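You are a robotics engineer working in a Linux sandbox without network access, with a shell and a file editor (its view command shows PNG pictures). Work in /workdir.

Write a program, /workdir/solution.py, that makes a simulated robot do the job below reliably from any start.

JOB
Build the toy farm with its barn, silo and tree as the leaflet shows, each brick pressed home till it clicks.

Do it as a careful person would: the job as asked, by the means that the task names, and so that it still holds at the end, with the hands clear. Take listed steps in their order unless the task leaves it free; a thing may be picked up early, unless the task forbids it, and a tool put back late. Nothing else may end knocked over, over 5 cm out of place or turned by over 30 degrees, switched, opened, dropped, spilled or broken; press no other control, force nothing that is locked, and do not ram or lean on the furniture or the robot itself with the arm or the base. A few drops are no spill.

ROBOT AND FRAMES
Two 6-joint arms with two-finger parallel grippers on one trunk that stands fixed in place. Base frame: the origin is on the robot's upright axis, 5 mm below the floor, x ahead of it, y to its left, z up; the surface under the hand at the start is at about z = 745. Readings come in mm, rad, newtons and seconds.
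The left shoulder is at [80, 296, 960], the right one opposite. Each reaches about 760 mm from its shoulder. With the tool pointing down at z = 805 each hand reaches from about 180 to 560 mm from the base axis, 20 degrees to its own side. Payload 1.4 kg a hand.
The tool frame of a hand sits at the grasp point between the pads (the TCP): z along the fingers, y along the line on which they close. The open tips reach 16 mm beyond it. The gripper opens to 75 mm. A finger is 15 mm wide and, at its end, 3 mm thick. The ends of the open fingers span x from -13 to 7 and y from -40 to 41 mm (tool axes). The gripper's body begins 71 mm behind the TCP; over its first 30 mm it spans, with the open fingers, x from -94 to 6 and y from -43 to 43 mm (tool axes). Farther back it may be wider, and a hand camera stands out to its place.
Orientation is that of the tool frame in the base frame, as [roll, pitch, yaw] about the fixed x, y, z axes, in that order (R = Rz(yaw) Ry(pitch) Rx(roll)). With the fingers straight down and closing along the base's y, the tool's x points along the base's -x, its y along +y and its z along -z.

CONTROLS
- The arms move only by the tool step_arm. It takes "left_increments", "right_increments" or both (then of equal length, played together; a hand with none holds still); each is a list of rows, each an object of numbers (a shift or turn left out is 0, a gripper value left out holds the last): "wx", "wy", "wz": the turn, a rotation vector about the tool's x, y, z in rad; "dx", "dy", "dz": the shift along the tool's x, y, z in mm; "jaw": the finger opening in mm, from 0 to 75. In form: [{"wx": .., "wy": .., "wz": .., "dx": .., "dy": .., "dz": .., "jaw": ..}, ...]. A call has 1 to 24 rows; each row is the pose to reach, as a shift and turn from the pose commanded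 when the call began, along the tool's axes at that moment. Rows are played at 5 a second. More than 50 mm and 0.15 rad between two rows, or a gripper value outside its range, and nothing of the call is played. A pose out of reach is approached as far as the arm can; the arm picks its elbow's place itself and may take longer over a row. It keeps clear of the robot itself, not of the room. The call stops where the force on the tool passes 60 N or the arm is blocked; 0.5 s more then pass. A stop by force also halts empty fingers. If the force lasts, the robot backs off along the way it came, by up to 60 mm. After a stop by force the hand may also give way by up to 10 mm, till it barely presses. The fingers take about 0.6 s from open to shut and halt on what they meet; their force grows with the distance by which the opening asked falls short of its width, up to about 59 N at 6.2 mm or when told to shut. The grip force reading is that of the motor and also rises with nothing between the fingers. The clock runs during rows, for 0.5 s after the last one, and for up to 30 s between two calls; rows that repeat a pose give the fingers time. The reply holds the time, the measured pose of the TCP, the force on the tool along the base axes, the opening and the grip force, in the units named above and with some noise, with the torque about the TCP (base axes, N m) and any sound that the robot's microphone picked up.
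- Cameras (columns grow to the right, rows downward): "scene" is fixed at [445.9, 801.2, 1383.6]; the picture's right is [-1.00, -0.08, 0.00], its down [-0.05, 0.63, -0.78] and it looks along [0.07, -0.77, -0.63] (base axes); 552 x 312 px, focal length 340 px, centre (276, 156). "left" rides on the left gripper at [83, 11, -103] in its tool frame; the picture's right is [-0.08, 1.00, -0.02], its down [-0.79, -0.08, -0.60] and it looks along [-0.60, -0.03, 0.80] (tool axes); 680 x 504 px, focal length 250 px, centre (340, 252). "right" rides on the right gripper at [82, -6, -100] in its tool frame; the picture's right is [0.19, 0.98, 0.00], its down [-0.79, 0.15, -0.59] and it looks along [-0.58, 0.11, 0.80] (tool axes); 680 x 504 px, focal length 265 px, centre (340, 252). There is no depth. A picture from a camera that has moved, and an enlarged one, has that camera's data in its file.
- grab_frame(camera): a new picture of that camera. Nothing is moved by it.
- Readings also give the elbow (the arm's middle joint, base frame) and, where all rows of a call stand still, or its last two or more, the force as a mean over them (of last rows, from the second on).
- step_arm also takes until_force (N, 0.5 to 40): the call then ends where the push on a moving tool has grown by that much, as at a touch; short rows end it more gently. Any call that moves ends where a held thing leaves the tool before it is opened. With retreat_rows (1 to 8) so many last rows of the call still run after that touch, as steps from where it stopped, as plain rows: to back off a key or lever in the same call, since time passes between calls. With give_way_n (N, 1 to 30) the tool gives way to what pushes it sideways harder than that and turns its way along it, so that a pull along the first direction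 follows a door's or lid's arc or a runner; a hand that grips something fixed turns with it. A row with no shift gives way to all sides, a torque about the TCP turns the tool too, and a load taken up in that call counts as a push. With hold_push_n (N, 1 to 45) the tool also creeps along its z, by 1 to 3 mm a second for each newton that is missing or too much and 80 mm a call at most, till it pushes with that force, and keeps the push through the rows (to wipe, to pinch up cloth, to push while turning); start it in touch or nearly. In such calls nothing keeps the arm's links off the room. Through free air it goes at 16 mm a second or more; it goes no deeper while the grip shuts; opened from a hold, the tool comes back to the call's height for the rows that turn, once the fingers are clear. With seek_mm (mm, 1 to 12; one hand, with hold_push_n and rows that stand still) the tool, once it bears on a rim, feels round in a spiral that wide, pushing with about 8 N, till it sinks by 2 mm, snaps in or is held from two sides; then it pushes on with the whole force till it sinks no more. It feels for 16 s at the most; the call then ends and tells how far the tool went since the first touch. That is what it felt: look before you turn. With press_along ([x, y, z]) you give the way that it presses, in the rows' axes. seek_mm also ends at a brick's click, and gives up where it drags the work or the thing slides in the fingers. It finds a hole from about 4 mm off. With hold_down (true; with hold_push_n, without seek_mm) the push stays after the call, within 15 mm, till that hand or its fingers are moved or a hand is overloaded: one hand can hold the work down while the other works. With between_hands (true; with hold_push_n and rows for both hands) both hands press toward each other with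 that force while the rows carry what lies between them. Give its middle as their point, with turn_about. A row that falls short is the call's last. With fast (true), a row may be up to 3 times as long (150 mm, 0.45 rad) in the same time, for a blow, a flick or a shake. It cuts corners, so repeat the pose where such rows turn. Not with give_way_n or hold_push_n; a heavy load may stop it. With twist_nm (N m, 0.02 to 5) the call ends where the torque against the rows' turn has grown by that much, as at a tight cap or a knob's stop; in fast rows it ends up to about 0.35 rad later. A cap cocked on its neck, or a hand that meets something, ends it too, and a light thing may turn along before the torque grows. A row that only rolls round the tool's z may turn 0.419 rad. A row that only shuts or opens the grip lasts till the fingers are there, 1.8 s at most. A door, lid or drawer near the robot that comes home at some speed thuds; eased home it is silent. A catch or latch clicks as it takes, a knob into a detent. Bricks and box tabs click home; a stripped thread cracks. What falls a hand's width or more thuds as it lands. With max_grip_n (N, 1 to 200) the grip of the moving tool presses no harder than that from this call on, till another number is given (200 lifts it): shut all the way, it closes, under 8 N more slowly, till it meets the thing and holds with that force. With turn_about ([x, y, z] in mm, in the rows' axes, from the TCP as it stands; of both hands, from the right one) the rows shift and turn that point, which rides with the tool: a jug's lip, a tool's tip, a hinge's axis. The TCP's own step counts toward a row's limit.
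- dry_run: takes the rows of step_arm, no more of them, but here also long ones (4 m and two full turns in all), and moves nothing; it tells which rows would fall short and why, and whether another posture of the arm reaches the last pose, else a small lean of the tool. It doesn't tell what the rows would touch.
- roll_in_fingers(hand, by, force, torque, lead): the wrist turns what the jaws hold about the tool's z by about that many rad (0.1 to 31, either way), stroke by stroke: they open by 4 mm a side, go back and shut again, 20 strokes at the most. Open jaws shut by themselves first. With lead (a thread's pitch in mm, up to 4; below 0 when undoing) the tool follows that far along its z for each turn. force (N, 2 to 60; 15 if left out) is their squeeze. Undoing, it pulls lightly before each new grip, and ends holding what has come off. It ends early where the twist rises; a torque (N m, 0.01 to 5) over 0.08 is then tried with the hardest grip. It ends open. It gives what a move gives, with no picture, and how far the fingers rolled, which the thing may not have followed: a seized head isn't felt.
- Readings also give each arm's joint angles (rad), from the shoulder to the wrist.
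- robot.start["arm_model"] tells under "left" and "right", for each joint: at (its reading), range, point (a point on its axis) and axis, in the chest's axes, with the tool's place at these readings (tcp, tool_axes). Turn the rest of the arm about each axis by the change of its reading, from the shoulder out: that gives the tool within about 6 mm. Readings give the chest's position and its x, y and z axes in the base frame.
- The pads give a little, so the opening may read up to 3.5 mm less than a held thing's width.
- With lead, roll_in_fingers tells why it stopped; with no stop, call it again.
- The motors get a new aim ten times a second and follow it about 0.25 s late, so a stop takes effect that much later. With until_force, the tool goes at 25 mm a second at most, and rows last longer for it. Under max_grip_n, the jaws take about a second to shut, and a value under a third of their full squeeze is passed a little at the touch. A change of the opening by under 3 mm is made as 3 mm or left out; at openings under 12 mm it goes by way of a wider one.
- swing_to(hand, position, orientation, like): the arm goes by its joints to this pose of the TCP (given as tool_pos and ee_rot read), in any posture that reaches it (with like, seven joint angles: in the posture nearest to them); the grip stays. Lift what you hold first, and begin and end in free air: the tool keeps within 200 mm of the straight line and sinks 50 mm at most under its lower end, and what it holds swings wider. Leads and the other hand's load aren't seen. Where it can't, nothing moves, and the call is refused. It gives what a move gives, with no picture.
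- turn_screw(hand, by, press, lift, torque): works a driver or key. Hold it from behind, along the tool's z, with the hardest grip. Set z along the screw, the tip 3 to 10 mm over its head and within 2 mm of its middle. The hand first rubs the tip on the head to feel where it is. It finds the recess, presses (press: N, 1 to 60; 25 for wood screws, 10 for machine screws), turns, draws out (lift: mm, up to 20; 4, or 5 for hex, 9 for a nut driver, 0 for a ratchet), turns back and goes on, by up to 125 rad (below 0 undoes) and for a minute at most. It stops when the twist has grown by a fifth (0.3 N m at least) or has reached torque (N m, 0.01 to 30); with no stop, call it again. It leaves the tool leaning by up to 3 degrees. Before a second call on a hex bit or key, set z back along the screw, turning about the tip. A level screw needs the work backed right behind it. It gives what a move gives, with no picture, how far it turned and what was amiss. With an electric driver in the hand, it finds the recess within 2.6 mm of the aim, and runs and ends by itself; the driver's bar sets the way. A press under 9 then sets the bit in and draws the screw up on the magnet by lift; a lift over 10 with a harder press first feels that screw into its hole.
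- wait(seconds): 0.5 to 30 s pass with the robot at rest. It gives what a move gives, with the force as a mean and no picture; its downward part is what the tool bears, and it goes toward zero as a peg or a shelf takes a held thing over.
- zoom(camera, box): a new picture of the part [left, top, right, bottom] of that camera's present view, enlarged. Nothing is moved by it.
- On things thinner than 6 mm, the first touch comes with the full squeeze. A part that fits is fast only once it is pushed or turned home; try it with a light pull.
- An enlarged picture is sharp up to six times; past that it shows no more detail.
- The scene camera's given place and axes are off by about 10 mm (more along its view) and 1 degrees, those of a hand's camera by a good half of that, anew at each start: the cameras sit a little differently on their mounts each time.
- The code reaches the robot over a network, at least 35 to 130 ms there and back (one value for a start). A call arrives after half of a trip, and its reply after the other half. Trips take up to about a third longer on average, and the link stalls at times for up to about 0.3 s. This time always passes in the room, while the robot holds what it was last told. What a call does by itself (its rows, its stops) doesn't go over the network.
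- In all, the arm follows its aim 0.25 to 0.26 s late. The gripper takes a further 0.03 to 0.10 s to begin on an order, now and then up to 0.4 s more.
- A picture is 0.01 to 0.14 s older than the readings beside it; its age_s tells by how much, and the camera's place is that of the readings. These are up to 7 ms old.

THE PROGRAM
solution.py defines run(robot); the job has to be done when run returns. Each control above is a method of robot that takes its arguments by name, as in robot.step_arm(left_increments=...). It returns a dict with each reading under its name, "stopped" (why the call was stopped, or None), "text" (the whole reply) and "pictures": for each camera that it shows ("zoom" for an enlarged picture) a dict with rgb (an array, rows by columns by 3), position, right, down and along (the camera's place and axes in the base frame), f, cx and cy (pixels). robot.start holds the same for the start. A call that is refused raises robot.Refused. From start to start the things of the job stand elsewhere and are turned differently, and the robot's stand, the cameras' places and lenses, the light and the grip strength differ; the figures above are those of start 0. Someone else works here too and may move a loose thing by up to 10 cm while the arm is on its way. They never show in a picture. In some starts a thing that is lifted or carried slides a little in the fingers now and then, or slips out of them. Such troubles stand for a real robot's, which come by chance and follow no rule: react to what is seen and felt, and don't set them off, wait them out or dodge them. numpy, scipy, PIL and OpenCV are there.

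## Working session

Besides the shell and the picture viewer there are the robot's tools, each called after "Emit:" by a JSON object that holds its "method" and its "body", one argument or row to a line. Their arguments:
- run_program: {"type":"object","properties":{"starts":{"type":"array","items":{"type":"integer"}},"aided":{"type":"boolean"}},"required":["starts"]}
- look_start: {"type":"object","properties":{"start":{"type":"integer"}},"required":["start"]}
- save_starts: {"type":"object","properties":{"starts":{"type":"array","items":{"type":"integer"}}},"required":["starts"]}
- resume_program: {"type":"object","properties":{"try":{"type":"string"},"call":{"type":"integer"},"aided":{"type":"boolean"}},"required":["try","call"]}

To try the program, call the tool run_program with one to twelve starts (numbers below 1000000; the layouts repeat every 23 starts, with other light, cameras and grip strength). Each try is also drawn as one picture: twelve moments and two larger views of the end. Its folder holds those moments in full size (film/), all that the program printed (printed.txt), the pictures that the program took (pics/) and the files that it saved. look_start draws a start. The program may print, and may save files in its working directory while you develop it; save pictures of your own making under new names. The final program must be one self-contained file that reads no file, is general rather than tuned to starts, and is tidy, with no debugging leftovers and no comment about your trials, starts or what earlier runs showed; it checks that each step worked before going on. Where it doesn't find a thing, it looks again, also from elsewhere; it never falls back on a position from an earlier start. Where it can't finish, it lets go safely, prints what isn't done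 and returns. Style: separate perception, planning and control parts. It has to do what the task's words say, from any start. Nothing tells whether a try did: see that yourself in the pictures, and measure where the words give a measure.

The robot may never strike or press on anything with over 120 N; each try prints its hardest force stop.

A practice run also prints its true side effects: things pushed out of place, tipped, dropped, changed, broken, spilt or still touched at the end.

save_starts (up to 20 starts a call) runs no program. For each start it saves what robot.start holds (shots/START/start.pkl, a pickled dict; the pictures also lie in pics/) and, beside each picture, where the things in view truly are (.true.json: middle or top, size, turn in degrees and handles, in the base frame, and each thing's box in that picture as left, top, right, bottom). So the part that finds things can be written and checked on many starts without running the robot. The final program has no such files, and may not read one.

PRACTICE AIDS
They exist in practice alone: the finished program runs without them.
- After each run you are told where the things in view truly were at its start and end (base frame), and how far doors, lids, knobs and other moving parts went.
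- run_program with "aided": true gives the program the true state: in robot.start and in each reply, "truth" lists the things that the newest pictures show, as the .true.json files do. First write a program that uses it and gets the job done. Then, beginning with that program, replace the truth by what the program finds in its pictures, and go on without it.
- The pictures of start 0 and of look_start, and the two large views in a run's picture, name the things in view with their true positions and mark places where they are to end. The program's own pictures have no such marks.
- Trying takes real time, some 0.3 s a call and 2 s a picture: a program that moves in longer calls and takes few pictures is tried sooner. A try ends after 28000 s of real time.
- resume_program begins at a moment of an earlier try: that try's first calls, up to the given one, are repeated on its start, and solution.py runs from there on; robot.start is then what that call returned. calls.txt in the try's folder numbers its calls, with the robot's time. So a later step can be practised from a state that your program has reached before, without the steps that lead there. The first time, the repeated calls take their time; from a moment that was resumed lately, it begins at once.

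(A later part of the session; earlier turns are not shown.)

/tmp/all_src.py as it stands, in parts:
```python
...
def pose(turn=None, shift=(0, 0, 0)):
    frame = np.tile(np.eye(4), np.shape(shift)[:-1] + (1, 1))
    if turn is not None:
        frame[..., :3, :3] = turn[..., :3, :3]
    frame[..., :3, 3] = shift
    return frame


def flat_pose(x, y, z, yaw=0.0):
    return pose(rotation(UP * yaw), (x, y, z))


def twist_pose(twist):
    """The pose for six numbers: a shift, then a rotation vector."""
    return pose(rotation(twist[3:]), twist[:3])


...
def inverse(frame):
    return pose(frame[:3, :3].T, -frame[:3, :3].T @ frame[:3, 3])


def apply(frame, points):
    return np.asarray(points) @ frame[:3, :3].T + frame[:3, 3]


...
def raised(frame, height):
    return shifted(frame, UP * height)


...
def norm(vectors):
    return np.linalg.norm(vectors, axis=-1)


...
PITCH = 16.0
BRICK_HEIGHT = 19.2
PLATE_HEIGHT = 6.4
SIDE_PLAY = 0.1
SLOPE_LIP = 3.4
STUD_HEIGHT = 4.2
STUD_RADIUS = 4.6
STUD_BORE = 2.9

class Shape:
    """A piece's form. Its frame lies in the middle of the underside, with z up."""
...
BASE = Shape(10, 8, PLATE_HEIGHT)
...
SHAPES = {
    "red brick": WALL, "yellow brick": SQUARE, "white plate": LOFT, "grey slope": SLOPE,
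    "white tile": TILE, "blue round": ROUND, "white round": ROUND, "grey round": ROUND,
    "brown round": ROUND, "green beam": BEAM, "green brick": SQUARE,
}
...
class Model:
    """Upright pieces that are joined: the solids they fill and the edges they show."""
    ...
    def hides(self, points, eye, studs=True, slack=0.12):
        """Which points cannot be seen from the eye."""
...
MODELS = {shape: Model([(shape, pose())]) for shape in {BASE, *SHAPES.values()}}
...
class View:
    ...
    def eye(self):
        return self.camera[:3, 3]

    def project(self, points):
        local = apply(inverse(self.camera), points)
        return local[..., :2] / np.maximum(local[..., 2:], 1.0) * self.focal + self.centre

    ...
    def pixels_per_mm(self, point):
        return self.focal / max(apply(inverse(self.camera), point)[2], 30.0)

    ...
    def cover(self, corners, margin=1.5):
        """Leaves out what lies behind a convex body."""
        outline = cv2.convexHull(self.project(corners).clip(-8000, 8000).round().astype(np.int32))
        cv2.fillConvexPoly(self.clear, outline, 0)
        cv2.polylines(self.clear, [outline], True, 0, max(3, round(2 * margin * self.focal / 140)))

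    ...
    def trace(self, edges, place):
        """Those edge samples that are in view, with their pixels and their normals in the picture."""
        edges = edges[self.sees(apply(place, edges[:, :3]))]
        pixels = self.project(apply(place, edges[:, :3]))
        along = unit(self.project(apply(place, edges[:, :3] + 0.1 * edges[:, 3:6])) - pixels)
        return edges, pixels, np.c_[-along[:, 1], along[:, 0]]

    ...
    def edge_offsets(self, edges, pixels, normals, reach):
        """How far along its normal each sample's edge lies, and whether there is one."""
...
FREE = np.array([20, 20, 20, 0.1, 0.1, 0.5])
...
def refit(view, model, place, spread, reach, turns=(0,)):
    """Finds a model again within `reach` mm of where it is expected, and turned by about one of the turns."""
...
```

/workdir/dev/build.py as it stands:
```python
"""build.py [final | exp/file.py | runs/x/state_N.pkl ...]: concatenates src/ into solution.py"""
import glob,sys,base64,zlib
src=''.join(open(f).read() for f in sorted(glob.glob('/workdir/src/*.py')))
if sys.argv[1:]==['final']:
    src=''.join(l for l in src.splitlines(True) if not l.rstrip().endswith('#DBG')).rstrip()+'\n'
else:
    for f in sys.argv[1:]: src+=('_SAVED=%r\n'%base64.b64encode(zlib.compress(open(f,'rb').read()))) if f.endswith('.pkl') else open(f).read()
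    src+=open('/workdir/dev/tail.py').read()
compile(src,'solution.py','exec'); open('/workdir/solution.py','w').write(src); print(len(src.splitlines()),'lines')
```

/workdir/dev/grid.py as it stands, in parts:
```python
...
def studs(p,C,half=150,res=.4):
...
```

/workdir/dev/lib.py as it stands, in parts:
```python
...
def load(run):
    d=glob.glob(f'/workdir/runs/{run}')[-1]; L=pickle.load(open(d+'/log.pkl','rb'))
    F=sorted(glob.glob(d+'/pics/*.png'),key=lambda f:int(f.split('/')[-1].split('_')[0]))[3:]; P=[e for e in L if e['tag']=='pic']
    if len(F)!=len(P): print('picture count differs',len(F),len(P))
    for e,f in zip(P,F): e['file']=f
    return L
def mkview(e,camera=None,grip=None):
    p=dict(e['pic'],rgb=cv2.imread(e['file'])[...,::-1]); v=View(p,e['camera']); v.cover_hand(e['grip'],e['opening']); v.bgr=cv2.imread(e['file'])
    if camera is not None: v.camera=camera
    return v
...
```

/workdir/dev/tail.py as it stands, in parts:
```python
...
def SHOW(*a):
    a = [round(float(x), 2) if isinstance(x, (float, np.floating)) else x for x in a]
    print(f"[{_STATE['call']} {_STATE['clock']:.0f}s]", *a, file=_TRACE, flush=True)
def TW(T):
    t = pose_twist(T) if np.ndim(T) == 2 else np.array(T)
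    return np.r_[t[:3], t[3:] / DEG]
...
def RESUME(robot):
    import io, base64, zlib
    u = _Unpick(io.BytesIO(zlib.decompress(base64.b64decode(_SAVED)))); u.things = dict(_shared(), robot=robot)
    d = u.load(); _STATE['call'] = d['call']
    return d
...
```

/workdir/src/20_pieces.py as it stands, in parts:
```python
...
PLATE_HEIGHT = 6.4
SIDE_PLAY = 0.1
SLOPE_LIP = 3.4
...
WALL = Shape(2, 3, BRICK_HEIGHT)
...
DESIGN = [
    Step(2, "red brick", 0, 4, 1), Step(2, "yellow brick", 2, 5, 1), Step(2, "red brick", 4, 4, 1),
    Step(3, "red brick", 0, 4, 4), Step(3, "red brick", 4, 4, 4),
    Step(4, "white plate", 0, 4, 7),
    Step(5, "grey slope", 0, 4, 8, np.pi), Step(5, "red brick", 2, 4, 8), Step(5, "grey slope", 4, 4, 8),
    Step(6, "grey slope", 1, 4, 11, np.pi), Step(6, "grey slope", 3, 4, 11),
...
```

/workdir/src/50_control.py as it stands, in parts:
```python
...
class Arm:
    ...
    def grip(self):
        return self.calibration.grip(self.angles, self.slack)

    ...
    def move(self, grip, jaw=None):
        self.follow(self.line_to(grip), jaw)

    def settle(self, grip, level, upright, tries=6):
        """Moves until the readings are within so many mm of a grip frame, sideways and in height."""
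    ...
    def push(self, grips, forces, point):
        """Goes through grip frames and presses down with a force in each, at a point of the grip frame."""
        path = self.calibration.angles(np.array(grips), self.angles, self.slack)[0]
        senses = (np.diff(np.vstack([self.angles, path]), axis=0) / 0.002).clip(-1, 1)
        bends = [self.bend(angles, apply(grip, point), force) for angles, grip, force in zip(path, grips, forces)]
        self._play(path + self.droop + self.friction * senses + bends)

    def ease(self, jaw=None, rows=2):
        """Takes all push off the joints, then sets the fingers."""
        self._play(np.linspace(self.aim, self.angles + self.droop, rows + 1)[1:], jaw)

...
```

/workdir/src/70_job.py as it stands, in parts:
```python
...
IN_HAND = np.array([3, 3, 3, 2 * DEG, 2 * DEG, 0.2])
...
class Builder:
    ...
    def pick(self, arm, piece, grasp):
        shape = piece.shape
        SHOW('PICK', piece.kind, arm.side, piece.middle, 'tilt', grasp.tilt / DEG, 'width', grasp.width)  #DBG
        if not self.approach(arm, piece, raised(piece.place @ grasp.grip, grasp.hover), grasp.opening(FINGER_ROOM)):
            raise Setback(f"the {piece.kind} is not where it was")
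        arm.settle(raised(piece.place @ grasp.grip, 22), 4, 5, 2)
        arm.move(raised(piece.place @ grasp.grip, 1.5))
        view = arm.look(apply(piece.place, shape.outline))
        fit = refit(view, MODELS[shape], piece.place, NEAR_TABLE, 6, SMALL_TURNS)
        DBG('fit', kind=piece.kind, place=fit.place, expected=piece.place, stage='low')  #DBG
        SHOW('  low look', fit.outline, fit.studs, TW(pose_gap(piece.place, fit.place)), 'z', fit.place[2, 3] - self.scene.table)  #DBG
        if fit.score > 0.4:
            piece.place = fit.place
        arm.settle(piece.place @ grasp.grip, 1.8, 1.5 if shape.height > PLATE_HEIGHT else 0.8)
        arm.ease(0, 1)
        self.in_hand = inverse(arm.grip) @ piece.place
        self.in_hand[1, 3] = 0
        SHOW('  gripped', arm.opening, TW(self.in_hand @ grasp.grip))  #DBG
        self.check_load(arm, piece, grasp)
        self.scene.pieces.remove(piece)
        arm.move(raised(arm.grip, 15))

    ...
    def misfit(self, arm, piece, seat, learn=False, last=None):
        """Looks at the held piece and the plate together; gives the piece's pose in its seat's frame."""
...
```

Emit:
{"method": "run_program", "body": {
  "starts": [19,4,6],
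  "aided": true
}}

```text
start 19: the program ran to its end; ended at 208 s after 139 calls; force stops 0; side effects: toy farm is still touched; picture: runs/013_start19/film.png
truly, at the start (base frame, mm): beige base plate middle [418.0, 108.0, 749.0], turned -94.0 degrees; red two-by-three brick middle [529.0, -98.0, 756.0], turned -102.0 degrees; red two-by-three brick middle [372.0, 358.0, 756.0], turned -158.0 degrees; yellow two-by-two brick middle [458.0, -154.0, 756.0], turned 21.0 degrees; red two-by-three brick middle [291.0, -256.0, 756.0], turned -66.0 degrees; red two-by-three brick middle [577.0, 226.0, 756.0], turned 101.0 degrees; white three-by-six building plate middle [464.0, 458.0, 749.0], turned 95.0 degrees; red two-by-three brick middle [367.0, -255.0, 756.0], turned -178.0 degrees; grey two-by-three sloped brick middle [324.0, 584.0, 756.0], turned 120.0 degrees; grey two-by-three sloped brick middle [565.0, 121.0, 756.0], turned -127.0 degrees; grey two-by-three sloped brick middle [392.0, 285.0, 756.0], turned 3.0 degrees; grey two-by-three sloped brick middle [309.0, -9.0, 756.0], turned -131.0 degrees; white two-by-three building tile middle [323.0, 227.0, 747.0], turned -68.0 degrees; blue round brick middle [409.0, -28.0, 756.0], turned -47.0 degrees; white round brick middle [418.0, -301.0, 756.0], turned 136.0 degrees; blue round brick middle [626.0, -292.0, 756.0], turned -39.0 degrees
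truly, at the end (base frame, mm): beige base plate middle [419.0, 107.0, 749.0], turned -94.0 degrees; red two-by-three brick middle [529.0, -98.0, 756.0], turned -102.0 degrees; red two-by-three brick middle [387.0, 48.0, 769.0], turned 176.0 degrees; yellow two-by-two brick middle [458.0, -154.0, 756.0], turned 21.0 degrees; red two-by-three brick middle [291.0, -256.0, 756.0], turned -66.0 degrees; red two-by-three brick middle [577.0, 226.0, 756.0], turned 101.0 degrees; white three-by-six building plate middle [464.0, 458.0, 749.0], turned 95.0 degrees; red two-by-three brick middle [367.0, -255.0, 756.0], turned -178.0 degrees; grey two-by-three sloped brick middle [324.0, 584.0, 756.0], turned 120.0 degrees; grey two-by-three sloped brick middle [565.0, 121.0, 756.0], turned -127.0 degrees; grey two-by-three sloped brick middle [392.0, 285.0, 756.0], turned 3.0 degrees; grey two-by-three sloped brick middle [309.0, -9.0, 756.0], turned -131.0 degrees; white two-by-three building tile middle [323.0, 227.0, 747.0], turned -68.0 degrees; blue round brick middle [409.0, -28.0, 756.0], turned -47.0 degrees; white round brick middle [418.0, -301.0, 756.0], turned 136.0 degrees; blue round brick middle [626.0, -292.0, 756.0], turned -39.0 degrees
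CRASH lution.py", line 1722, in build
    return self.press_home(arm, piece, grasp, step, seat)
           ~~~~~~~~~~~~~~~^^^^^^^^^^^^^^^^^^^^^^^^^^^^^^^
  File "solution.py", line 1695, in press_home
    raise Setback(f"the {step} did not click")
<run_path>.Setback: the red brick of step 2 did not click

start 4: the program ran to its end; ended at 183 s after 113 calls; force stops 0; side effects: toy farm is still touched; picture: runs/013_start4/film.png
truly, at the start (base frame, mm): beige base plate middle [462.0, 62.0, 742.0], turned -109.0 degrees; red two-by-three brick middle [295.0, 104.0, 749.0], turned -31.0 degrees; red two-by-three brick middle [546.0, -286.0, 749.0], turned 50.0 degrees; yellow two-by-two brick middle [307.0, -139.0, 749.0], turned 84.0 degrees; red two-by-three brick middle [402.0, -397.0, 749.0], turned 46.0 degrees; red two-by-three brick middle [612.0, -141.0, 749.0], turned -105.0 degrees; white three-by-six building plate middle [473.0, 211.0, 742.0], turned -60.0 degrees; red two-by-three brick middle [316.0, 306.0, 749.0], turned -152.0 degrees; grey two-by-three sloped brick middle [467.0, 505.0, 749.0], turned -126.0 degrees; grey two-by-three sloped brick middle [360.0, -120.0, 749.0], turned 166.0 degrees; grey two-by-three sloped brick middle [562.0, 183.0, 749.0], turned -73.0 degrees; grey two-by-three sloped brick middle [363.0, 394.0, 749.0], turned -69.0 degrees; white two-by-three building tile middle [462.0, 332.0, 740.0], turned 53.0 degrees; blue round brick middle [323.0, 190.0, 749.0], turned -139.0 degrees; white round brick middle [301.0, 17.0, 749.0], turned 59.0 degrees; blue round brick middle [525.0, -161.0, 749.0], turned -8.0 degrees
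truly, at the end (base frame, mm): beige base plate middle [430.0, 72.0, 742.0], turned -109.0 degrees; red two-by-three brick middle [384.0, 22.0, 762.0], turned -19.0 degrees; red two-by-three brick middle [546.0, -286.0, 749.0], turned 50.0 degrees; yellow two-by-two brick middle [307.0, -139.0, 749.0], turned 84.0 degrees; red two-by-three brick middle [402.0, -397.0, 749.0], turned 46.0 degrees; red two-by-three brick middle [612.0, -141.0, 749.0], turned -105.0 degrees; white three-by-six building plate middle [473.0, 211.0, 742.0], turned -60.0 degrees; red two-by-three brick middle [316.0, 306.0, 749.0], turned -152.0 degrees; grey two-by-three sloped brick middle [467.0, 505.0, 749.0], turned -126.0 degrees; grey two-by-three sloped brick middle [360.0, -120.0, 749.0], turned 166.0 degrees; grey two-by-three sloped brick middle [562.0, 183.0, 749.0], turned -73.0 degrees; grey two-by-three sloped brick middle [363.0, 394.0, 749.0], turned -69.0 degrees; white two-by-three building tile middle [462.0, 332.0, 740.0], turned 53.0 degrees; blue round brick middle [323.0, 190.0, 749.0], turned -139.0 degrees; white round brick middle [301.0, 17.0, 749.0], turned 59.0 degrees; blue round brick middle [525.0, -161.0, 749.0], turned -8.0 degrees
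CRASH lution.py", line 1722, in build
    return self.press_home(arm, piece, grasp, step, seat)
           ~~~~~~~~~~~~~~~^^^^^^^^^^^^^^^^^^^^^^^^^^^^^^^
  File "solution.py", line 1695, in press_home
    raise Setback(f"the {step} did not click")
<run_path>.Setback: the red brick of step 2 did not click

start 6: the program ran to its end; ended at 203 s after 135 calls; force stops 0; side effects: toy farm is still touched; picture: runs/013_start6/film.png
truly, at the start (base frame, mm): beige base plate middle [427.0, 116.0, 750.0], turned -79.0 degrees; red two-by-three brick middle [477.0, 573.0, 757.0], turned -70.0 degrees; red two-by-three brick middle [320.0, 599.0, 757.0], turned -60.0 degrees; yellow two-by-two brick middle [296.0, 123.0, 757.0], turned -20.0 degrees; red two-by-three brick middle [600.0, 46.0, 757.0], turned 113.0 degrees; red two-by-three brick middle [482.0, -180.0, 757.0], turned 5.0 degrees; white three-by-six building plate middle [440.0, 330.0, 750.0], turned 49.0 degrees; red two-by-three brick middle [476.0, -267.0, 757.0], turned -22.0 degrees; grey two-by-three sloped brick middle [388.0, -196.0, 757.0], turned -105.0 degrees; grey two-by-three sloped brick middle [331.0, 293.0, 757.0], turned 23.0 degrees; grey two-by-three sloped brick middle [560.0, -233.0, 757.0], turned 130.0 degrees; grey two-by-three sloped brick middle [413.0, -99.0, 757.0], turned 67.0 degrees; white two-by-three building tile middle [332.0, 496.0, 748.0], turned -49.0 degrees; blue round brick middle [407.0, 425.0, 757.0], turned -105.0 degrees; white round brick middle [515.0, 395.0, 757.0], turned 13.0 degrees; blue round brick middle [296.0, -27.0, 757.0], turned 76.0 degrees
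truly, at the end (base frame, mm): beige base plate middle [429.0, 116.0, 750.0], turned -79.0 degrees; red two-by-three brick middle [477.0, 573.0, 757.0], turned -70.0 degrees; red two-by-three brick middle [436.0, 183.0, 769.0], turned -169.0 degrees; yellow two-by-two brick middle [296.0, 123.0, 757.0], turned -20.0 degrees; red two-by-three brick middle [600.0, 46.0, 757.0], turned 113.0 degrees; red two-by-three brick middle [482.0, -180.0, 757.0], turned 5.0 degrees; white three-by-six building plate middle [440.0, 330.0, 750.0], turned 49.0 degrees; red two-by-three brick middle [476.0, -267.0, 757.0], turned -22.0 degrees; grey two-by-three sloped brick middle [388.0, -196.0, 757.0], turned -105.0 degrees; grey two-by-three sloped brick middle [331.0, 293.0, 757.0], turned 23.0 degrees; grey two-by-three sloped brick middle [560.0, -233.0, 757.0], turned 130.0 degrees; grey two-by-three sloped brick middle [413.0, -99.0, 757.0], turned 67.0 degrees; white two-by-three building tile middle [332.0, 496.0, 748.0], turned -49.0 degrees; blue round brick middle [407.0, 425.0, 757.0], turned -105.0 degrees; white round brick middle [515.0, 395.0, 757.0], turned 13.0 degrees; blue round brick middle [296.0, -27.0, 757.0], turned 76.0 degrees
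CRASH lution.py", line 1722, in build
    return self.press_home(arm, piece, grasp, step, seat)
           ~~~~~~~~~~~~~~~^^^^^^^^^^^^^^^^^^^^^^^^^^^^^^^
  File "solution.py", line 1695, in press_home
    raise Setback(f"the {step} did not click")
<run_path>.Setback: the red brick of step 2 did not click
```

```bash
cd /workdir && for s in 19 4 6; do echo == $s; grep -E "touch|sought|relaxed|TEXT|weak" runs/013_start$s/trace.txt | cut -c1-420 | tail -14; done
```

```text
== 19
[8 11s]   base refit weak None
[34 50s]   base refit weak (np.float32(0.23080069), np.float32(0.21483588), 1.0)
[102 132s]   touch [ 0.7  0.7  3.7 -0.1 -0.1  0.1] [-3.4  3.4  2.3]
[103 150s]   TEXT step_arm ['the left tool went since the first touch: [0.2, -0.3, -0.3]']
[104 150s]   sought [ 0.3  0.3  3.6 -1.4  0.5 -0.4] [ 3.3  0.  10.7]
[106 151s]   relaxed [ 0.5  0.5  3.5 -1.2  0.5 -0.5] [-2.6  1.5 -0.3]
[120 161s]   touch [ 0.5  1.5  3.8  0.1 -0.3 -0.1] [-1.2  1.7  3. ]
[121 179s]   TEXT step_arm ['the left tool went since the first touch: [0.2, -0.2, -0.4]']
[122 179s]   sought [ 0.2  1.1  3.4 -1.   0.4 -0.2] [ 2.9 -1.1 10.2]
[124 180s]   relaxed [ 0.2  1.2  3.4 -0.9  0.3 -0.2] [-0.8  0.9 -0.5]
[133 187s]   touch [ 0.8  0.6  3.7  0.1 -0.1 -0. ] [ 0.5 -1.4  3.2]
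[134 204s]   TEXT step_arm ['the left tool went since the first touch: [-0.1, 0.1, -0.4]']
[135 204s]   sought [ 0.9  0.8  3.5 -0.9  0.5 -0.2] [ 2.4 -1.2 10. ]
[137 206s]   relaxed [ 0.9  0.8  3.4 -0.8  0.6 -0.3] [-3.8  2.8 -0.6]
== 4
[85 115s]   touch [ 0.7  2.2  4.1  0.5 -0.2  0.2] [ 0.8 -0.9  3.4]
[86 133s]   TEXT step_arm ['the left tool went since the first touch: [0.1, 0.1, -0.2]']
[87 133s]   sought [ 0.6  2.2  4.2 -2.2  1.3 -0.2] [ 2.2 -1.8 10.8]
[89 134s]   relaxed [ 0.6  2.1  4.1 -2.3  1.3 -0.1] [-1.9  2.9  1.8]
[97 139s]   touch [-0.2  1.1  3.9  0.3 -0.  -0.1] [1.1 0.1 4. ]
[98 157s]   TEXT step_arm ['the left tool went since the first touch: [-0.2, 0.1, 0.3]']
[99 157s]   base refit weak (np.float32(0.5782829), np.float32(0.25442758), 0.3014799154334038)
[99 157s]   sought [-0.3  0.9  4.6 -4.9  2.  -0.5] [ 0.4 -0.6  9.3]
[101 158s]   relaxed [-0.3  1.   4.6 -4.9  2.  -0.5] [-3.1  2.5  1.4]
[107 162s]   touch [ 0.8  1.9  4.   0.2 -0.3  0. ] [-0.9 -0.6  4. ]
[108 179s]   TEXT step_arm ['the left tool went since the first touch: [0.0, -0.2, 0.0]']
[109 179s]   base refit weak (np.float32(0.79902273), np.float32(0.3858397), 0.3041825095057034)
[109 179s]   sought [ 0.9  1.9  4.3 -3.2  0.8 -0.3] [ 3.5 -1.8  9.9]
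[111 180s]   relaxed [ 1.2  2.7  4.3 -3.   0.8 -0.2] [-4.7  4.8  0.7]
== 6
[10 14s]   base refit weak (np.float32(0.2697019), np.float32(0.20518145), 0.8822033898305085)
[34 48s]   base refit weak (np.float32(0.41682252), np.float32(0.010612254), 0.9835323178262659)
[102 131s]   touch [-0.6 -0.8  3.9 -0.1  0.1 -0.1] [ 1.4 -0.2  5. ]
[103 148s]   TEXT step_arm ['the left tool went since the first touch: [0.0, -0.1, -0.2]']
[104 148s]   sought [-0.1 -0.6  3.9  1.9 -1.   0.2] [ 0.9  0.9 11. ]
[106 149s]   relaxed [-0.1 -0.6  3.8  1.8 -0.9  0.1] [0.  0.5 0.1]
[113 154s]   touch [-0.4 -0.4  3.8  0.1  0.1  0.1] [-0.3  0.4  1.1]
[114 172s]   TEXT step_arm ['the left tool went since the first touch: [0.2, 0.0, -0.2]']
[115 172s]   sought [-0.2 -0.1  3.8  1.6 -0.4 -0.2] [ 3.4 -0.7 12. ]
[117 173s]   relaxed [-0.2 -0.1  3.7  1.5 -0.6 -0.3] [-3.4  1.6  1.7]
[129 182s]   touch [-0.4 -1.5  3.9 -0.2  0.2  0. ] [-2.9 -0.1  4.6]
[130 199s]   TEXT step_arm ['the left tool went since the first touch: [0.0, -0.3, -0.2]']
[131 199s]   sought [ 0.2 -1.3  3.8  2.  -0.5 -0.1] [ 1.1 -0.4  9.7]
[133 200s]   relaxed [ 0.2 -1.3  3.8  1.9 -0.6 -0.1] [-1.   0.2  1.2]
```

```bash
cd /workdir && cat > exp/peck.py <<'EOF'
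def run(robot):
    d = RESUME(robot); B, arm, piece, seat, off = d['builder'], d['arm'], d['piece'], d['seat'], d['off']; scene = B.scene
    rng = np.random.default_rng(0)
    def grip_at(h, xy=(0, 0)): return scene.base @ seat @ flat_pose(*xy, h) @ inverse(B.in_hand)
    for n in range(14):
        for forces in ([8, 12, 12], [20, 30, 30], [38, 46, 54, 54]):
            goal = pose(grip_at(0), arm.grip[:3, 3])
            arm.push([goal] * len(forces), forces, B.in_hand[:3, 3])
            off = B.misfit(arm, piece, seat, last=off)
            SHOW('  press', forces[-1], np.round(TW(off), 2).tolist(), arm.force)
            if 'click' in arm.heard: break
        arm.push([goal] * 4, [30, 15, 5, 0], B.in_hand[:3, 3])
        arm.ease()
        off = B.misfit(arm, piece, seat, last=off)
        SHOW('  eased', np.round(TW(off), 2).tolist(), arm.force)
        if 'click' in arm.heard: return
        arm.move(raised(arm.grip, 10))
        off = B.misfit(arm, piece, seat, last=raised(off, 4))
        SHOW('  up', np.round(TW(off), 2).tolist(), arm.force)
        arm.settle(grip_at(5.5), 0.6, 1.0)
        arm.push([grip_at(3.5)] * 2, [2, 4], B.in_hand[:3, 3])
        off = B.misfit(arm, piece, seat, last=flat_pose(0, 0, 4))
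        SHOW('  touch', np.round(TW(off), 2).tolist(), arm.force)
EOF
python dev/build.py exp/peck.py runs/013_start6/state_113.pkl
```

```text
1833 lines
```

Emit:
{"method": "resume_program", "body": {
  "try": "013_start6",
  "call": 113
}}

```text
start 6: the program ran to its end; ended at 288 s after 179 calls; force stops 0; side effects: toy farm is still touched; picture: runs/014_start6/film.png
truly, at the start (base frame, mm): beige base plate middle [427.0, 116.0, 750.0], turned -79.0 degrees; red two-by-three brick middle [477.0, 573.0, 757.0], turned -70.0 degrees; red two-by-three brick middle [320.0, 599.0, 757.0], turned -60.0 degrees; yellow two-by-two brick middle [296.0, 123.0, 757.0], turned -20.0 degrees; red two-by-three brick middle [600.0, 46.0, 757.0], turned 113.0 degrees; red two-by-three brick middle [482.0, -180.0, 757.0], turned 5.0 degrees; white three-by-six building plate middle [440.0, 330.0, 750.0], turned 49.0 degrees; red two-by-three brick middle [476.0, -267.0, 757.0], turned -22.0 degrees; grey two-by-three sloped brick middle [388.0, -196.0, 757.0], turned -105.0 degrees; grey two-by-three sloped brick middle [331.0, 293.0, 757.0], turned 23.0 degrees; grey two-by-three sloped brick middle [560.0, -233.0, 757.0], turned 130.0 degrees; grey two-by-three sloped brick middle [413.0, -99.0, 757.0], turned 67.0 degrees; white two-by-three building tile middle [332.0, 496.0, 748.0], turned -49.0 degrees; blue round brick middle [407.0, 425.0, 757.0], turned -105.0 degrees; white round brick middle [515.0, 395.0, 757.0], turned 13.0 degrees; blue round brick middle [296.0, -27.0, 757.0], turned 76.0 degrees
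truly, at the end (base frame, mm): beige base plate middle [429.0, 116.0, 751.0], turned -79.0 degrees; red two-by-three brick middle [477.0, 573.0, 757.0], turned -70.0 degrees; red two-by-three brick middle [440.0, 183.0, 763.0], turned -169.0 degrees; yellow two-by-two brick middle [296.0, 123.0, 757.0], turned -20.0 degrees; red two-by-three brick middle [600.0, 46.0, 757.0], turned 113.0 degrees; red two-by-three brick middle [482.0, -180.0, 757.0], turned 5.0 degrees; white three-by-six building plate middle [440.0, 330.0, 750.0], turned 49.0 degrees; red two-by-three brick middle [476.0, -267.0, 757.0], turned -22.0 degrees; grey two-by-three sloped brick middle [388.0, -196.0, 757.0], turned -105.0 degrees; grey two-by-three sloped brick middle [331.0, 293.0, 757.0], turned 23.0 degrees; grey two-by-three sloped brick middle [560.0, -233.0, 757.0], turned 130.0 degrees; grey two-by-three sloped brick middle [413.0, -99.0, 757.0], turned 67.0 degrees; white two-by-three building tile middle [332.0, 496.0, 748.0], turned -49.0 degrees; blue round brick middle [407.0, 425.0, 757.0], turned -105.0 degrees; white round brick middle [515.0, 395.0, 757.0], turned 13.0 degrees; blue round brick middle [296.0, -27.0, 757.0], turned 76.0 degrees
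```

```bash
cd /workdir && grep -vE "settle|in hand" runs/014_start6/trace.txt | cut -c1-200
```

```text
[115 156s]   press 12 [-0.41, -0.44, 3.8, 0.14, 0.07, 0.09] [-2.9 -0.7  9.5]
[117 157s]   press 30 [-0.43, -0.41, 3.64, 0.45, 0.02, 0.07] [-0.9 -1.  27.3]
[119 159s]   press 54 [-0.47, -0.42, 3.57, 0.74, 0.08, 0.05] [-2.3 -1.6 46.8]
[122 162s]   eased [-0.66, -1.16, 4.65, 0.26, 0.27, 0.09] [-0.4  0.  -0.1]
[124 163s]   up [-1.86, -3.78, 10.73, -0.35, 0.37, -0.04] [-1.4  0.9 -2.5]
[132 169s]   touch [-0.06, -0.44, 3.89, -0.09, -0.02, 0.05] [ 2.5 -1.5  2.4]
[134 170s]   press 12 [-0.09, -0.42, 3.82, -0.08, 0.07, 0.08] [-0.2  0.3 10.9]
[136 172s]   press 30 [-0.09, -0.43, 3.8, 0.24, 0.03, 0.09] [-2.4 -0.8 26. ]
[138 173s]   press 54 [-0.18, -0.4, 3.52, 0.86, 0.07, -0.14] [ 0.3 -2.8 50.3]
[141 176s]   eased [-0.08, -0.15, 3.6, 0.75, -0.01, -0.15] [-3.5  1.   1.2]
[143 177s]   up [-1.31, -2.91, 8.94, 0.15, 0.26, -0.12] [-0.3 -0.4 -3. ]
[149 182s]   touch [-0.9, -0.6, 3.81, 0.13, 0.0, 0.08] [-1.3  0.9  1.8]
[151 183s]   press 12 [-0.94, -0.61, 3.81, 0.07, 0.01, -0.08] [-0.2 -0.2  9.7]
[153 184s]   press 30 [-0.91, -0.59, 3.76, 0.19, -0.0, 0.02] [-1.2 -0.7 25.5]
[155 186s]   press 54 [-0.94, -0.61, 3.6, 0.66, 0.06, 0.04] [-0.4 -1.8 48.1]
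[158 189s]   eased [-1.05, -0.79, 3.79, 0.52, 0.1, 0.1] [ 0.1  0.1 -0.6]
[160 190s]   up [-0.96, -0.67, 13.33, 0.58, -0.15, 0.03] [-1.3 -0.1 -1.2]
[163 192s]   touch [-0.17, -0.47, 3.9, -0.09, 0.1, -0.01] [-0.9  1.2  2.3]
[165 193s]   press 12 [-0.21, -0.45, 3.87, 0.05, 0.15, 0.07] [ 0.2 -0.2 10.9]
[167 194s]   press 30 [-0.19, -0.41, 3.76, 0.1, 0.0, -0.19] [-1.8 -0.7 26.5]
[169 196s]   press 54 [-0.21, -0.47, 3.55, 0.78, 0.05, -0.03] [-0.3 -1.1 50. ]
[172 199s]   eased [0.52, 1.08, 5.81, 0.6, 0.09, -0.07] [-3.   0.5 -0.5]
[174 200s]   up [0.85, 1.63, 15.72, 0.6, 0.08, -0.07] [ 0.1 -0.3 -1. ]
[182 206s]   touch [-0.34, -0.79, 3.88, -0.18, 0.02, 0.1] [1.6 0.6 3. ]
[184 208s]   press 12 [-0.4, -0.77, 3.89, -0.11, 0.05, -0.03] [ 0.2 -0.4 12. ]
[186 209s]   press 30 [-0.41, -0.78, 3.77, 0.26, 0.05, 0.04] [-1.4  0.1 27. ]
[188 210s]   press 54 [-0.47, -0.77, 3.54, 0.85, 0.11, -0.02] [-0.3  0.2 49.8]
[191 213s]   eased [-0.42, -0.68, 4.5, 0.63, 0.13, -0.08] [-5.1  2.1 -1.1]
[193 214s]   up [0.03, 0.17, 13.41, 0.63, 0.04, -0.12] [-0.7  0.5 -2.1]
[201 220s]   touch [-1.52, -1.05, 3.9, -0.03, 0.34, -0.0] [-1.4  0.6  3.3]
[203 222s]   press 12 [-1.55, -0.99, 3.79, -0.12, 0.16, -0.08] [ 1.3 -0.6 12.9]
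[205 223s]   press 30 [-1.53, -1.03, 3.6, 0.43, -0.01, -0.08] [-1.2 -0.7 26.7]
[207 225s]   press 54 [-1.57, -1.04, 3.61, 0.63, 0.04, -0.07] [-1.5 -0.1 50. ]
[210 228s]   eased [-1.66, -1.24, 4.31, 0.27, 0.14, -0.1] [-1.5  0.  -0.5]
[212 228s]   up [-1.05, -0.06, 14.29, 0.3, -0.03, -0.08] [ 2.7 -1.4 -2.3]
[216 231s]   touch [-0.91, -0.82, 3.84, -0.08, 0.29, 0.05] [0.7 0.8 1.5]
[218 233s]   press 12 [-0.89, -0.81, 3.77, 0.03, 0.17, -0.09] [-2.8 -0.5 10.5]
[220 234s]   press 30 [-0.92, -0.83, 3.75, 0.28, 0.16, -0.04] [-1.1 -0.2 25.6]
[222 236s]   press 54 [-0.98, -0.78, 3.56, 0.58, 0.08, -0.25] [ 1.9 -1.  49.1]
[225 239s]   eased [-1.02, -0.8, 3.66, 0.49, 0.18, -0.09] [-0.1  0.   1. ]
[227 240s]   up [-1.21, -1.32, 12.91, 0.7, -0.11, -0.18] [-1.5  0.3 -1.4]
[232 244s]   touch [0.0, -0.49, 3.83, -0.11, 0.11, -0.03] [ 1.6 -0.4  0.8]
[234 245s]   press 12 [0.0, -0.49, 3.82, 0.01, 0.11, -0.04] [ 1.2 -0.4 11. ]
[236 246s]   press 30 [0.0, -0.49, 3.67, 0.19, -0.05, -0.17] [-2.9 -0.7 26.6]
[238 248s]   press 54 [-0.02, -0.47, 3.5, 0.82, -0.04, -0.23] [ 0.4 -1.4 50.1]
[241 251s]   eased [-0.18, -0.64, 3.54, 0.65, 0.11, -0.1] [-1.1  0.6 -1.1]
[243 252s]   up [-0.24, -1.05, 13.26, 0.59, 0.07, -0.12] [-0.6 -0.3 -1.5]
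[250 257s]   touch [-0.13, -0.24, 3.82, -0.0, 0.19, 0.02] [ 1.3 -1.9  4. ]
[252 258s]   press 12 [-0.13, -0.23, 3.8, 0.08, 0.08, -0.02] [-1.6 -0.1 11.2]
[254 260s]   press 30 [-0.08, -0.19, 3.66, 0.13, 0.0, -0.06] [-0.6 -0.7 27.8]
[256 261s]   press 54 [-0.09, -0.2, 3.66, 0.32, 0.04, -0.06] [-2.7 -0.2 46.3]
[259 264s]   eased [-0.18, -0.21, 3.73, 0.23, -0.01, -0.22] [-3.5  0.6 -0.3]
[261 265s]   up [0.03, 0.09, 14.4, 0.15, -0.03, -0.25] [ 2.6 -1.  -1.9]
[269 271s]   touch [-0.48, -1.17, 3.77, -0.03, 0.2, 0.13] [1.7 0.4 2.7]
[271 272s]   press 12 [-0.45, -1.17, 3.7, 0.09, 0.08, 0.08] [-0.2 -0.4 10.7]
[273 274s]   press 30 [-0.44, -1.19, 3.71, 0.16, 0.06, 0.04] [-1.2  0.6 25.6]
[275 275s]   press 54 [-0.54, -1.14, 3.48, 0.82, 0.15, -0.07] [ 0.2 -1.9 49.8]
[278 278s]   eased [-0.52, -1.1, 3.53, 0.7, 0.07, -0.09] [-1.9 -0.3  0.1]
[280 279s]   up [-0.68, -1.56, 12.13, 0.7, -0.1, -0.14] [-0.7  0.6 -2.4]
[285 283s]   touch [-0.02, 0.83, 2.69, 0.21, 0.17, -0.01] [-2.6  0.9  1.3]
[287 284s]   press 12 [-0.05, 0.85, -0.38, 0.03, 0.23, -0.02] [-0.7 -0.1  7.4]
[288 286s]   TEXT step_arm ['heard: click']
[289 286s]   press 30 [-0.04, 0.82, -0.47, 0.25, 0.17, 0.02] [-0.7 -0.6 26.9]
[292 288s]   eased [-0.04, 0.86, -0.51, 0.23, 0.17, -0.0] [-0.9 -0.9 -0.2]
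[292 288s] real 257.48 cpu 6.47
```

```bash
cd /workdir && cat > dev/dims.py <<'EOF'
import lib
from lib import *
names=['SIDE_PLAY','BRICK_HEIGHT','PLATE_HEIGHT','STUD_HEIGHT','STUD_RADIUS','STUD_BORE','SLOPE_LIP']
def model_for(shape,**d):
    old={k:getattr(lib,k) for k in d}
    for k,v in d.items(): setattr(lib,k,old[k]+v)
    m=Model([(Shape(shape.columns,shape.rows,lib.BRICK_HEIGHT if shape.height>10 else lib.PLATE_HEIGHT,shape.form),pose())])
    for k,v in old.items(): setattr(lib,k,v)
    return m
D={s:np.stack([(model_for(s,**{n:1e-4}).edges[:,:3]-MODELS[s].edges[:,:3])/1e-4 for n in names],1) for s in MODELS}
acc={}
for run in sys.argv[1:]:
  L=load(run); cnt={}
  for e in L:
    if e['tag']=='pic': pic=e; v=None
    if e['tag'] in('fit','base'):
        if e['tag']=='base' and e['built']: continue
        shape=SHAPES[e['kind']] if e['tag']=='fit' else BASE
        key=e.get('kind','base')
        if v is None: v=mkview(pic)
        place=e['place']; m=MODELS[shape]
        cnt[key]=cnt.get(key,0)+1
        if norm(v.eye-place[:3,3])<200 and (cnt[key]<5 or cnt[key]%4==0):
            ed=np.c_[m.edges,np.arange(len(m.edges))]; ed=ed[~m.hides(ed[:,:3],apply(inverse(place),v.eye))]
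            ed,px,n=v.trace(ed,place); sc=v.pixels_per_mm(place[:3,3])
            off,w=v.edge_offsets(ed[:,:7],px,n,0.5*sc); P=ed[:,:3]
            f=lambda Q,pl=place:((v.project(apply(pl,Q))-px)*n).sum(1)
            Jp=np.stack([f(P,place@twist_pose(k))/k.sum() for k in np.diag([.01]*3+[1e-4]*3)],1)
            Jd=np.stack([f(P+0.01*D[shape][ed[:,7].astype(int),k])/.01 for k in range(len(names))],1)
            r=(px-v.centre)/v.focal
            Jd=np.c_[Jd,((px-v.centre)*n).sum(1)/100,((px-v.centre)*n).sum(1)*(r**2).sum(1)/100]
            acc.setdefault((key,run),[]).append((off/sc,w,Jp/sc,Jd/sc))
        if e['tag']=='fit': v.cover(apply(place,shape.outline))
def solve(items,lens):
    nd=items[0][3].shape[1]; d=np.zeros(nd); ps=[np.zeros(6)]*len(items)
    for tol in (.3,.2,.12,.08,.08):
        A=np.diag([1e-2]*(nd-2)+[1e-3 if lens else 1e9]*2); b=np.zeros(nd); S=[]
        for (o,w,Jp,Jd),p in zip(items,ps):
            t=w/(1+((o-Jp@p-Jd@d)/tol)**2)**2
            G=np.linalg.solve(Jp.T*t@Jp+1e-6*np.eye(6),Jp.T*t); R=Jd-Jp@G@Jd
            A+=R.T*t@R; b+=R.T*t@(o-Jp@G@o); S.append(G)
        d=np.linalg.solve(A,b); ps=[G@(o-Jd@d) for G,(o,w,Jp,Jd) in zip(S,items)]
    res=np.concatenate([(o-Jp@p-Jd@d)[w>.5] for (o,w,Jp,Jd),p in zip(items,ps)])
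    return d,np.median(np.abs(res))
print(names,'f%','k1%')
for k,it in sorted(acc.items()):
    d,r=solve(it,False); print('%-12s %-12s %2d'%(*k,len(it)),d[:-2]+[getattr(lib,n) for n in names],'%.3f'%r, solve(it,True)[0][-2:] if k[0]=='base' else '')
EOF
cd dev && python dims.py 012_start22 013_start19 013_start4 013_start6 014_start6
```

```text
picture count differs 61 63Traceback (most recent call last):
  File "/workdir/dev/dims.py", line 20, in <module>
    if v is None: v=mkview(pic)
                    ~~~~~~^^^^^
  File "/workdir/dev/lib.py", line 28, in mkview
    p=dict(e['pic'],rgb=cv2.imread(e['file'])[...,::-1]); v=View(p,e['camera']); v.cover_hand(e['grip'],e['opening']); v.bgr=cv2.imread(e['file'])
                                   ~^^^^^^^^
KeyError: 'file'
```

```bash
cd /workdir && ls runs/014_start6/pics | head -5; ls runs/013_start6/pics | head -9; sed -i "s#F=sorted(glob.glob(d+'/pics/\*.png'),key=lambda f:int(f.split('/')\[-1\].split('_')\[0\]))\[3:\]#F=sorted(glob.glob(d+'/pics/*zoom*.png'),key=lambda f:int(f.split('/')[-1].split('_')[0]))#" dev/lib.py && cd dev && python dims.py 012_start22 013_start19 013_start4 013_start6 014_start6
```

```text
133_zoom.json
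133_zoom.png
135_zoom.json
135_zoom.png
138_zoom.json
000_left.json
000_left.png
000_right.json
000_right.png
000_scene.json
000_scene.png
007_zoom.json
007_zoom.png
009_zoom.json
picture count differs 64 63
['SIDE_PLAY', 'BRICK_HEIGHT', 'PLATE_HEIGHT', 'STUD_HEIGHT', 'STUD_RADIUS', 'STUD_BORE', 'SLOPE_LIP'] f% k1%
base         012_start22   5 [ 0.25 19.2   6.2   4.12  4.59  2.9   3.4 ] 0.051 [-0.01 -0.05]
base         013_start19   5 [ 0.24 19.2   6.16  4.09  4.58  2.93  3.4 ] 0.039 [-0.15 -0.05]
base         013_start4    5 [ 0.25 19.2   6.86  4.14  4.57  2.93  3.4 ] 0.041 [-0.07 -0.08]
base         013_start6    5 [ 0.21 19.2   6.4   4.19  4.6   2.93  3.4 ] 0.038 [ 0.04 -0.02]
base         014_start6   18 [ 0.1  19.2   6.4   4.14  4.58  2.89  3.4 ] 0.178 [-0.34 -0.28]
green beam   012_start22   1 [ 0.25 18.89  6.4   4.26  4.63  2.89  3.4 ] 0.033 
red brick    012_start22  15 [ 0.25 18.9   6.4   4.29  4.62  2.89  3.4 ] 0.040 
red brick    013_start19   7 [ 0.24 19.    6.4   4.25  4.61  2.94  3.4 ] 0.057 
red brick    013_start4    6 [ 0.26 18.94  6.4   4.29  4.59  2.95  3.4 ] 0.052 
red brick    013_start6    6 [ 0.24 18.87  6.4   4.3   4.63  2.89  3.4 ] 0.042 
red brick    014_start6   18 [ 0.14 19.06  6.4   4.26  4.61  2.88  3.4 ] 0.145 
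```

```bash
cd /workdir && sed -i "s#for e,f in zip(P,F): e\['file'\]=f#for e,f in zip(P[::-1],F[::-1]): e['file']=f#; s#if len(F)!=len(P): print#if len(F)-len(P) not in (0,1): print#" dev/lib.py && sed -i 's/^SIDE_PLAY = 0.1/SIDE_PLAY = 0.25/' src/20_pieces.py && cd dev && python dims.py 014_start6 && cat > b1.py <<'EOF'
import lib
from lib import *
L=load('014_start6')
def mk(shape,gap,top):
    s=Shape(shape.columns,shape.rows,shape.height-top,shape.form)
    s.studs[:,2]+=top
    for l in s.lines:
        for p in l: p[2]=max(p[2],gap)
    s.corners[:,2]=s.corners[:,2].clip(gap)
    return Model([(s,pose())])
for gap,top in ((0,0),(.2,0),(.3,0),(.2,.1),(0,.2)):
  mb,mw=mk(BASE,gap,top),mk(WALL,gap,top); out=[]
  for i,e in enumerate(L):
    if e['tag']=='pic' and e['call'] in (115,134,252,287,289,292):
        v=mkview(e); f=[x for x in L[i:] if x['tag']=='fit'][0]; b=[x for x in L[i:] if x['tag']=='base'][0]
        a=refit(v,mw,f['place'],IN_HAND,1); v.cover(apply(a.place,WALL.outline)); c=refit(v,mb,b['place'],FREE,1)
        out.append((inverse(c.place@DESIGN[0].seat)@a.place)[:3,3])
  print(gap,top,*out)
EOF
python b1.py
```

```text
['SIDE_PLAY', 'BRICK_HEIGHT', 'PLATE_HEIGHT', 'STUD_HEIGHT', 'STUD_RADIUS', 'STUD_BORE', 'SLOPE_LIP'] f% k1%
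base         014_start6   18 [ 0.2  19.2   6.4   4.15  4.61  2.94  3.4 ] 0.038 [ 0.22 -0.05]
red brick    014_start6   18 [ 0.25 18.9   6.4   4.3   4.63  2.88  3.4 ] 0.040 
0 0 [-0.42 -0.92  4.16] [-0.1  -0.92  4.21] [-0.13 -0.7   4.21] [-0.05  0.4   0.03] [-0.05  0.4  -0.08] [-0.01  0.42 -0.12]
0.2 0 [-0.42 -1.11  4.29] [-0.11 -1.09  4.33] [-0.13 -0.85  4.31] [-0.06  0.25  0.13] [-0.06  0.24  0.02] [-0.04  0.27 -0.01]
0.3 0 [-0.42 -1.22  4.36] [-0.11 -1.19  4.4 ] [-0.14 -0.93  4.36] [-0.06  0.16  0.2 ] [-0.06  0.15  0.09] [-0.04  0.18  0.05]
0.2 0.1 [-0.42 -1.11  4.29] [-0.1  -1.09  4.32] [-0.13 -0.85  4.3 ] [-0.06  0.26  0.13] [-0.06  0.25  0.03] [-0.03  0.27  0.  ]
0 0.2 [-0.42 -0.88  4.14] [-0.09 -0.86  4.17] [-0.12 -0.68  4.19] [-0.04  0.42  0.03] [-0.04  0.42 -0.07] [-0.    0.44 -0.11]
```

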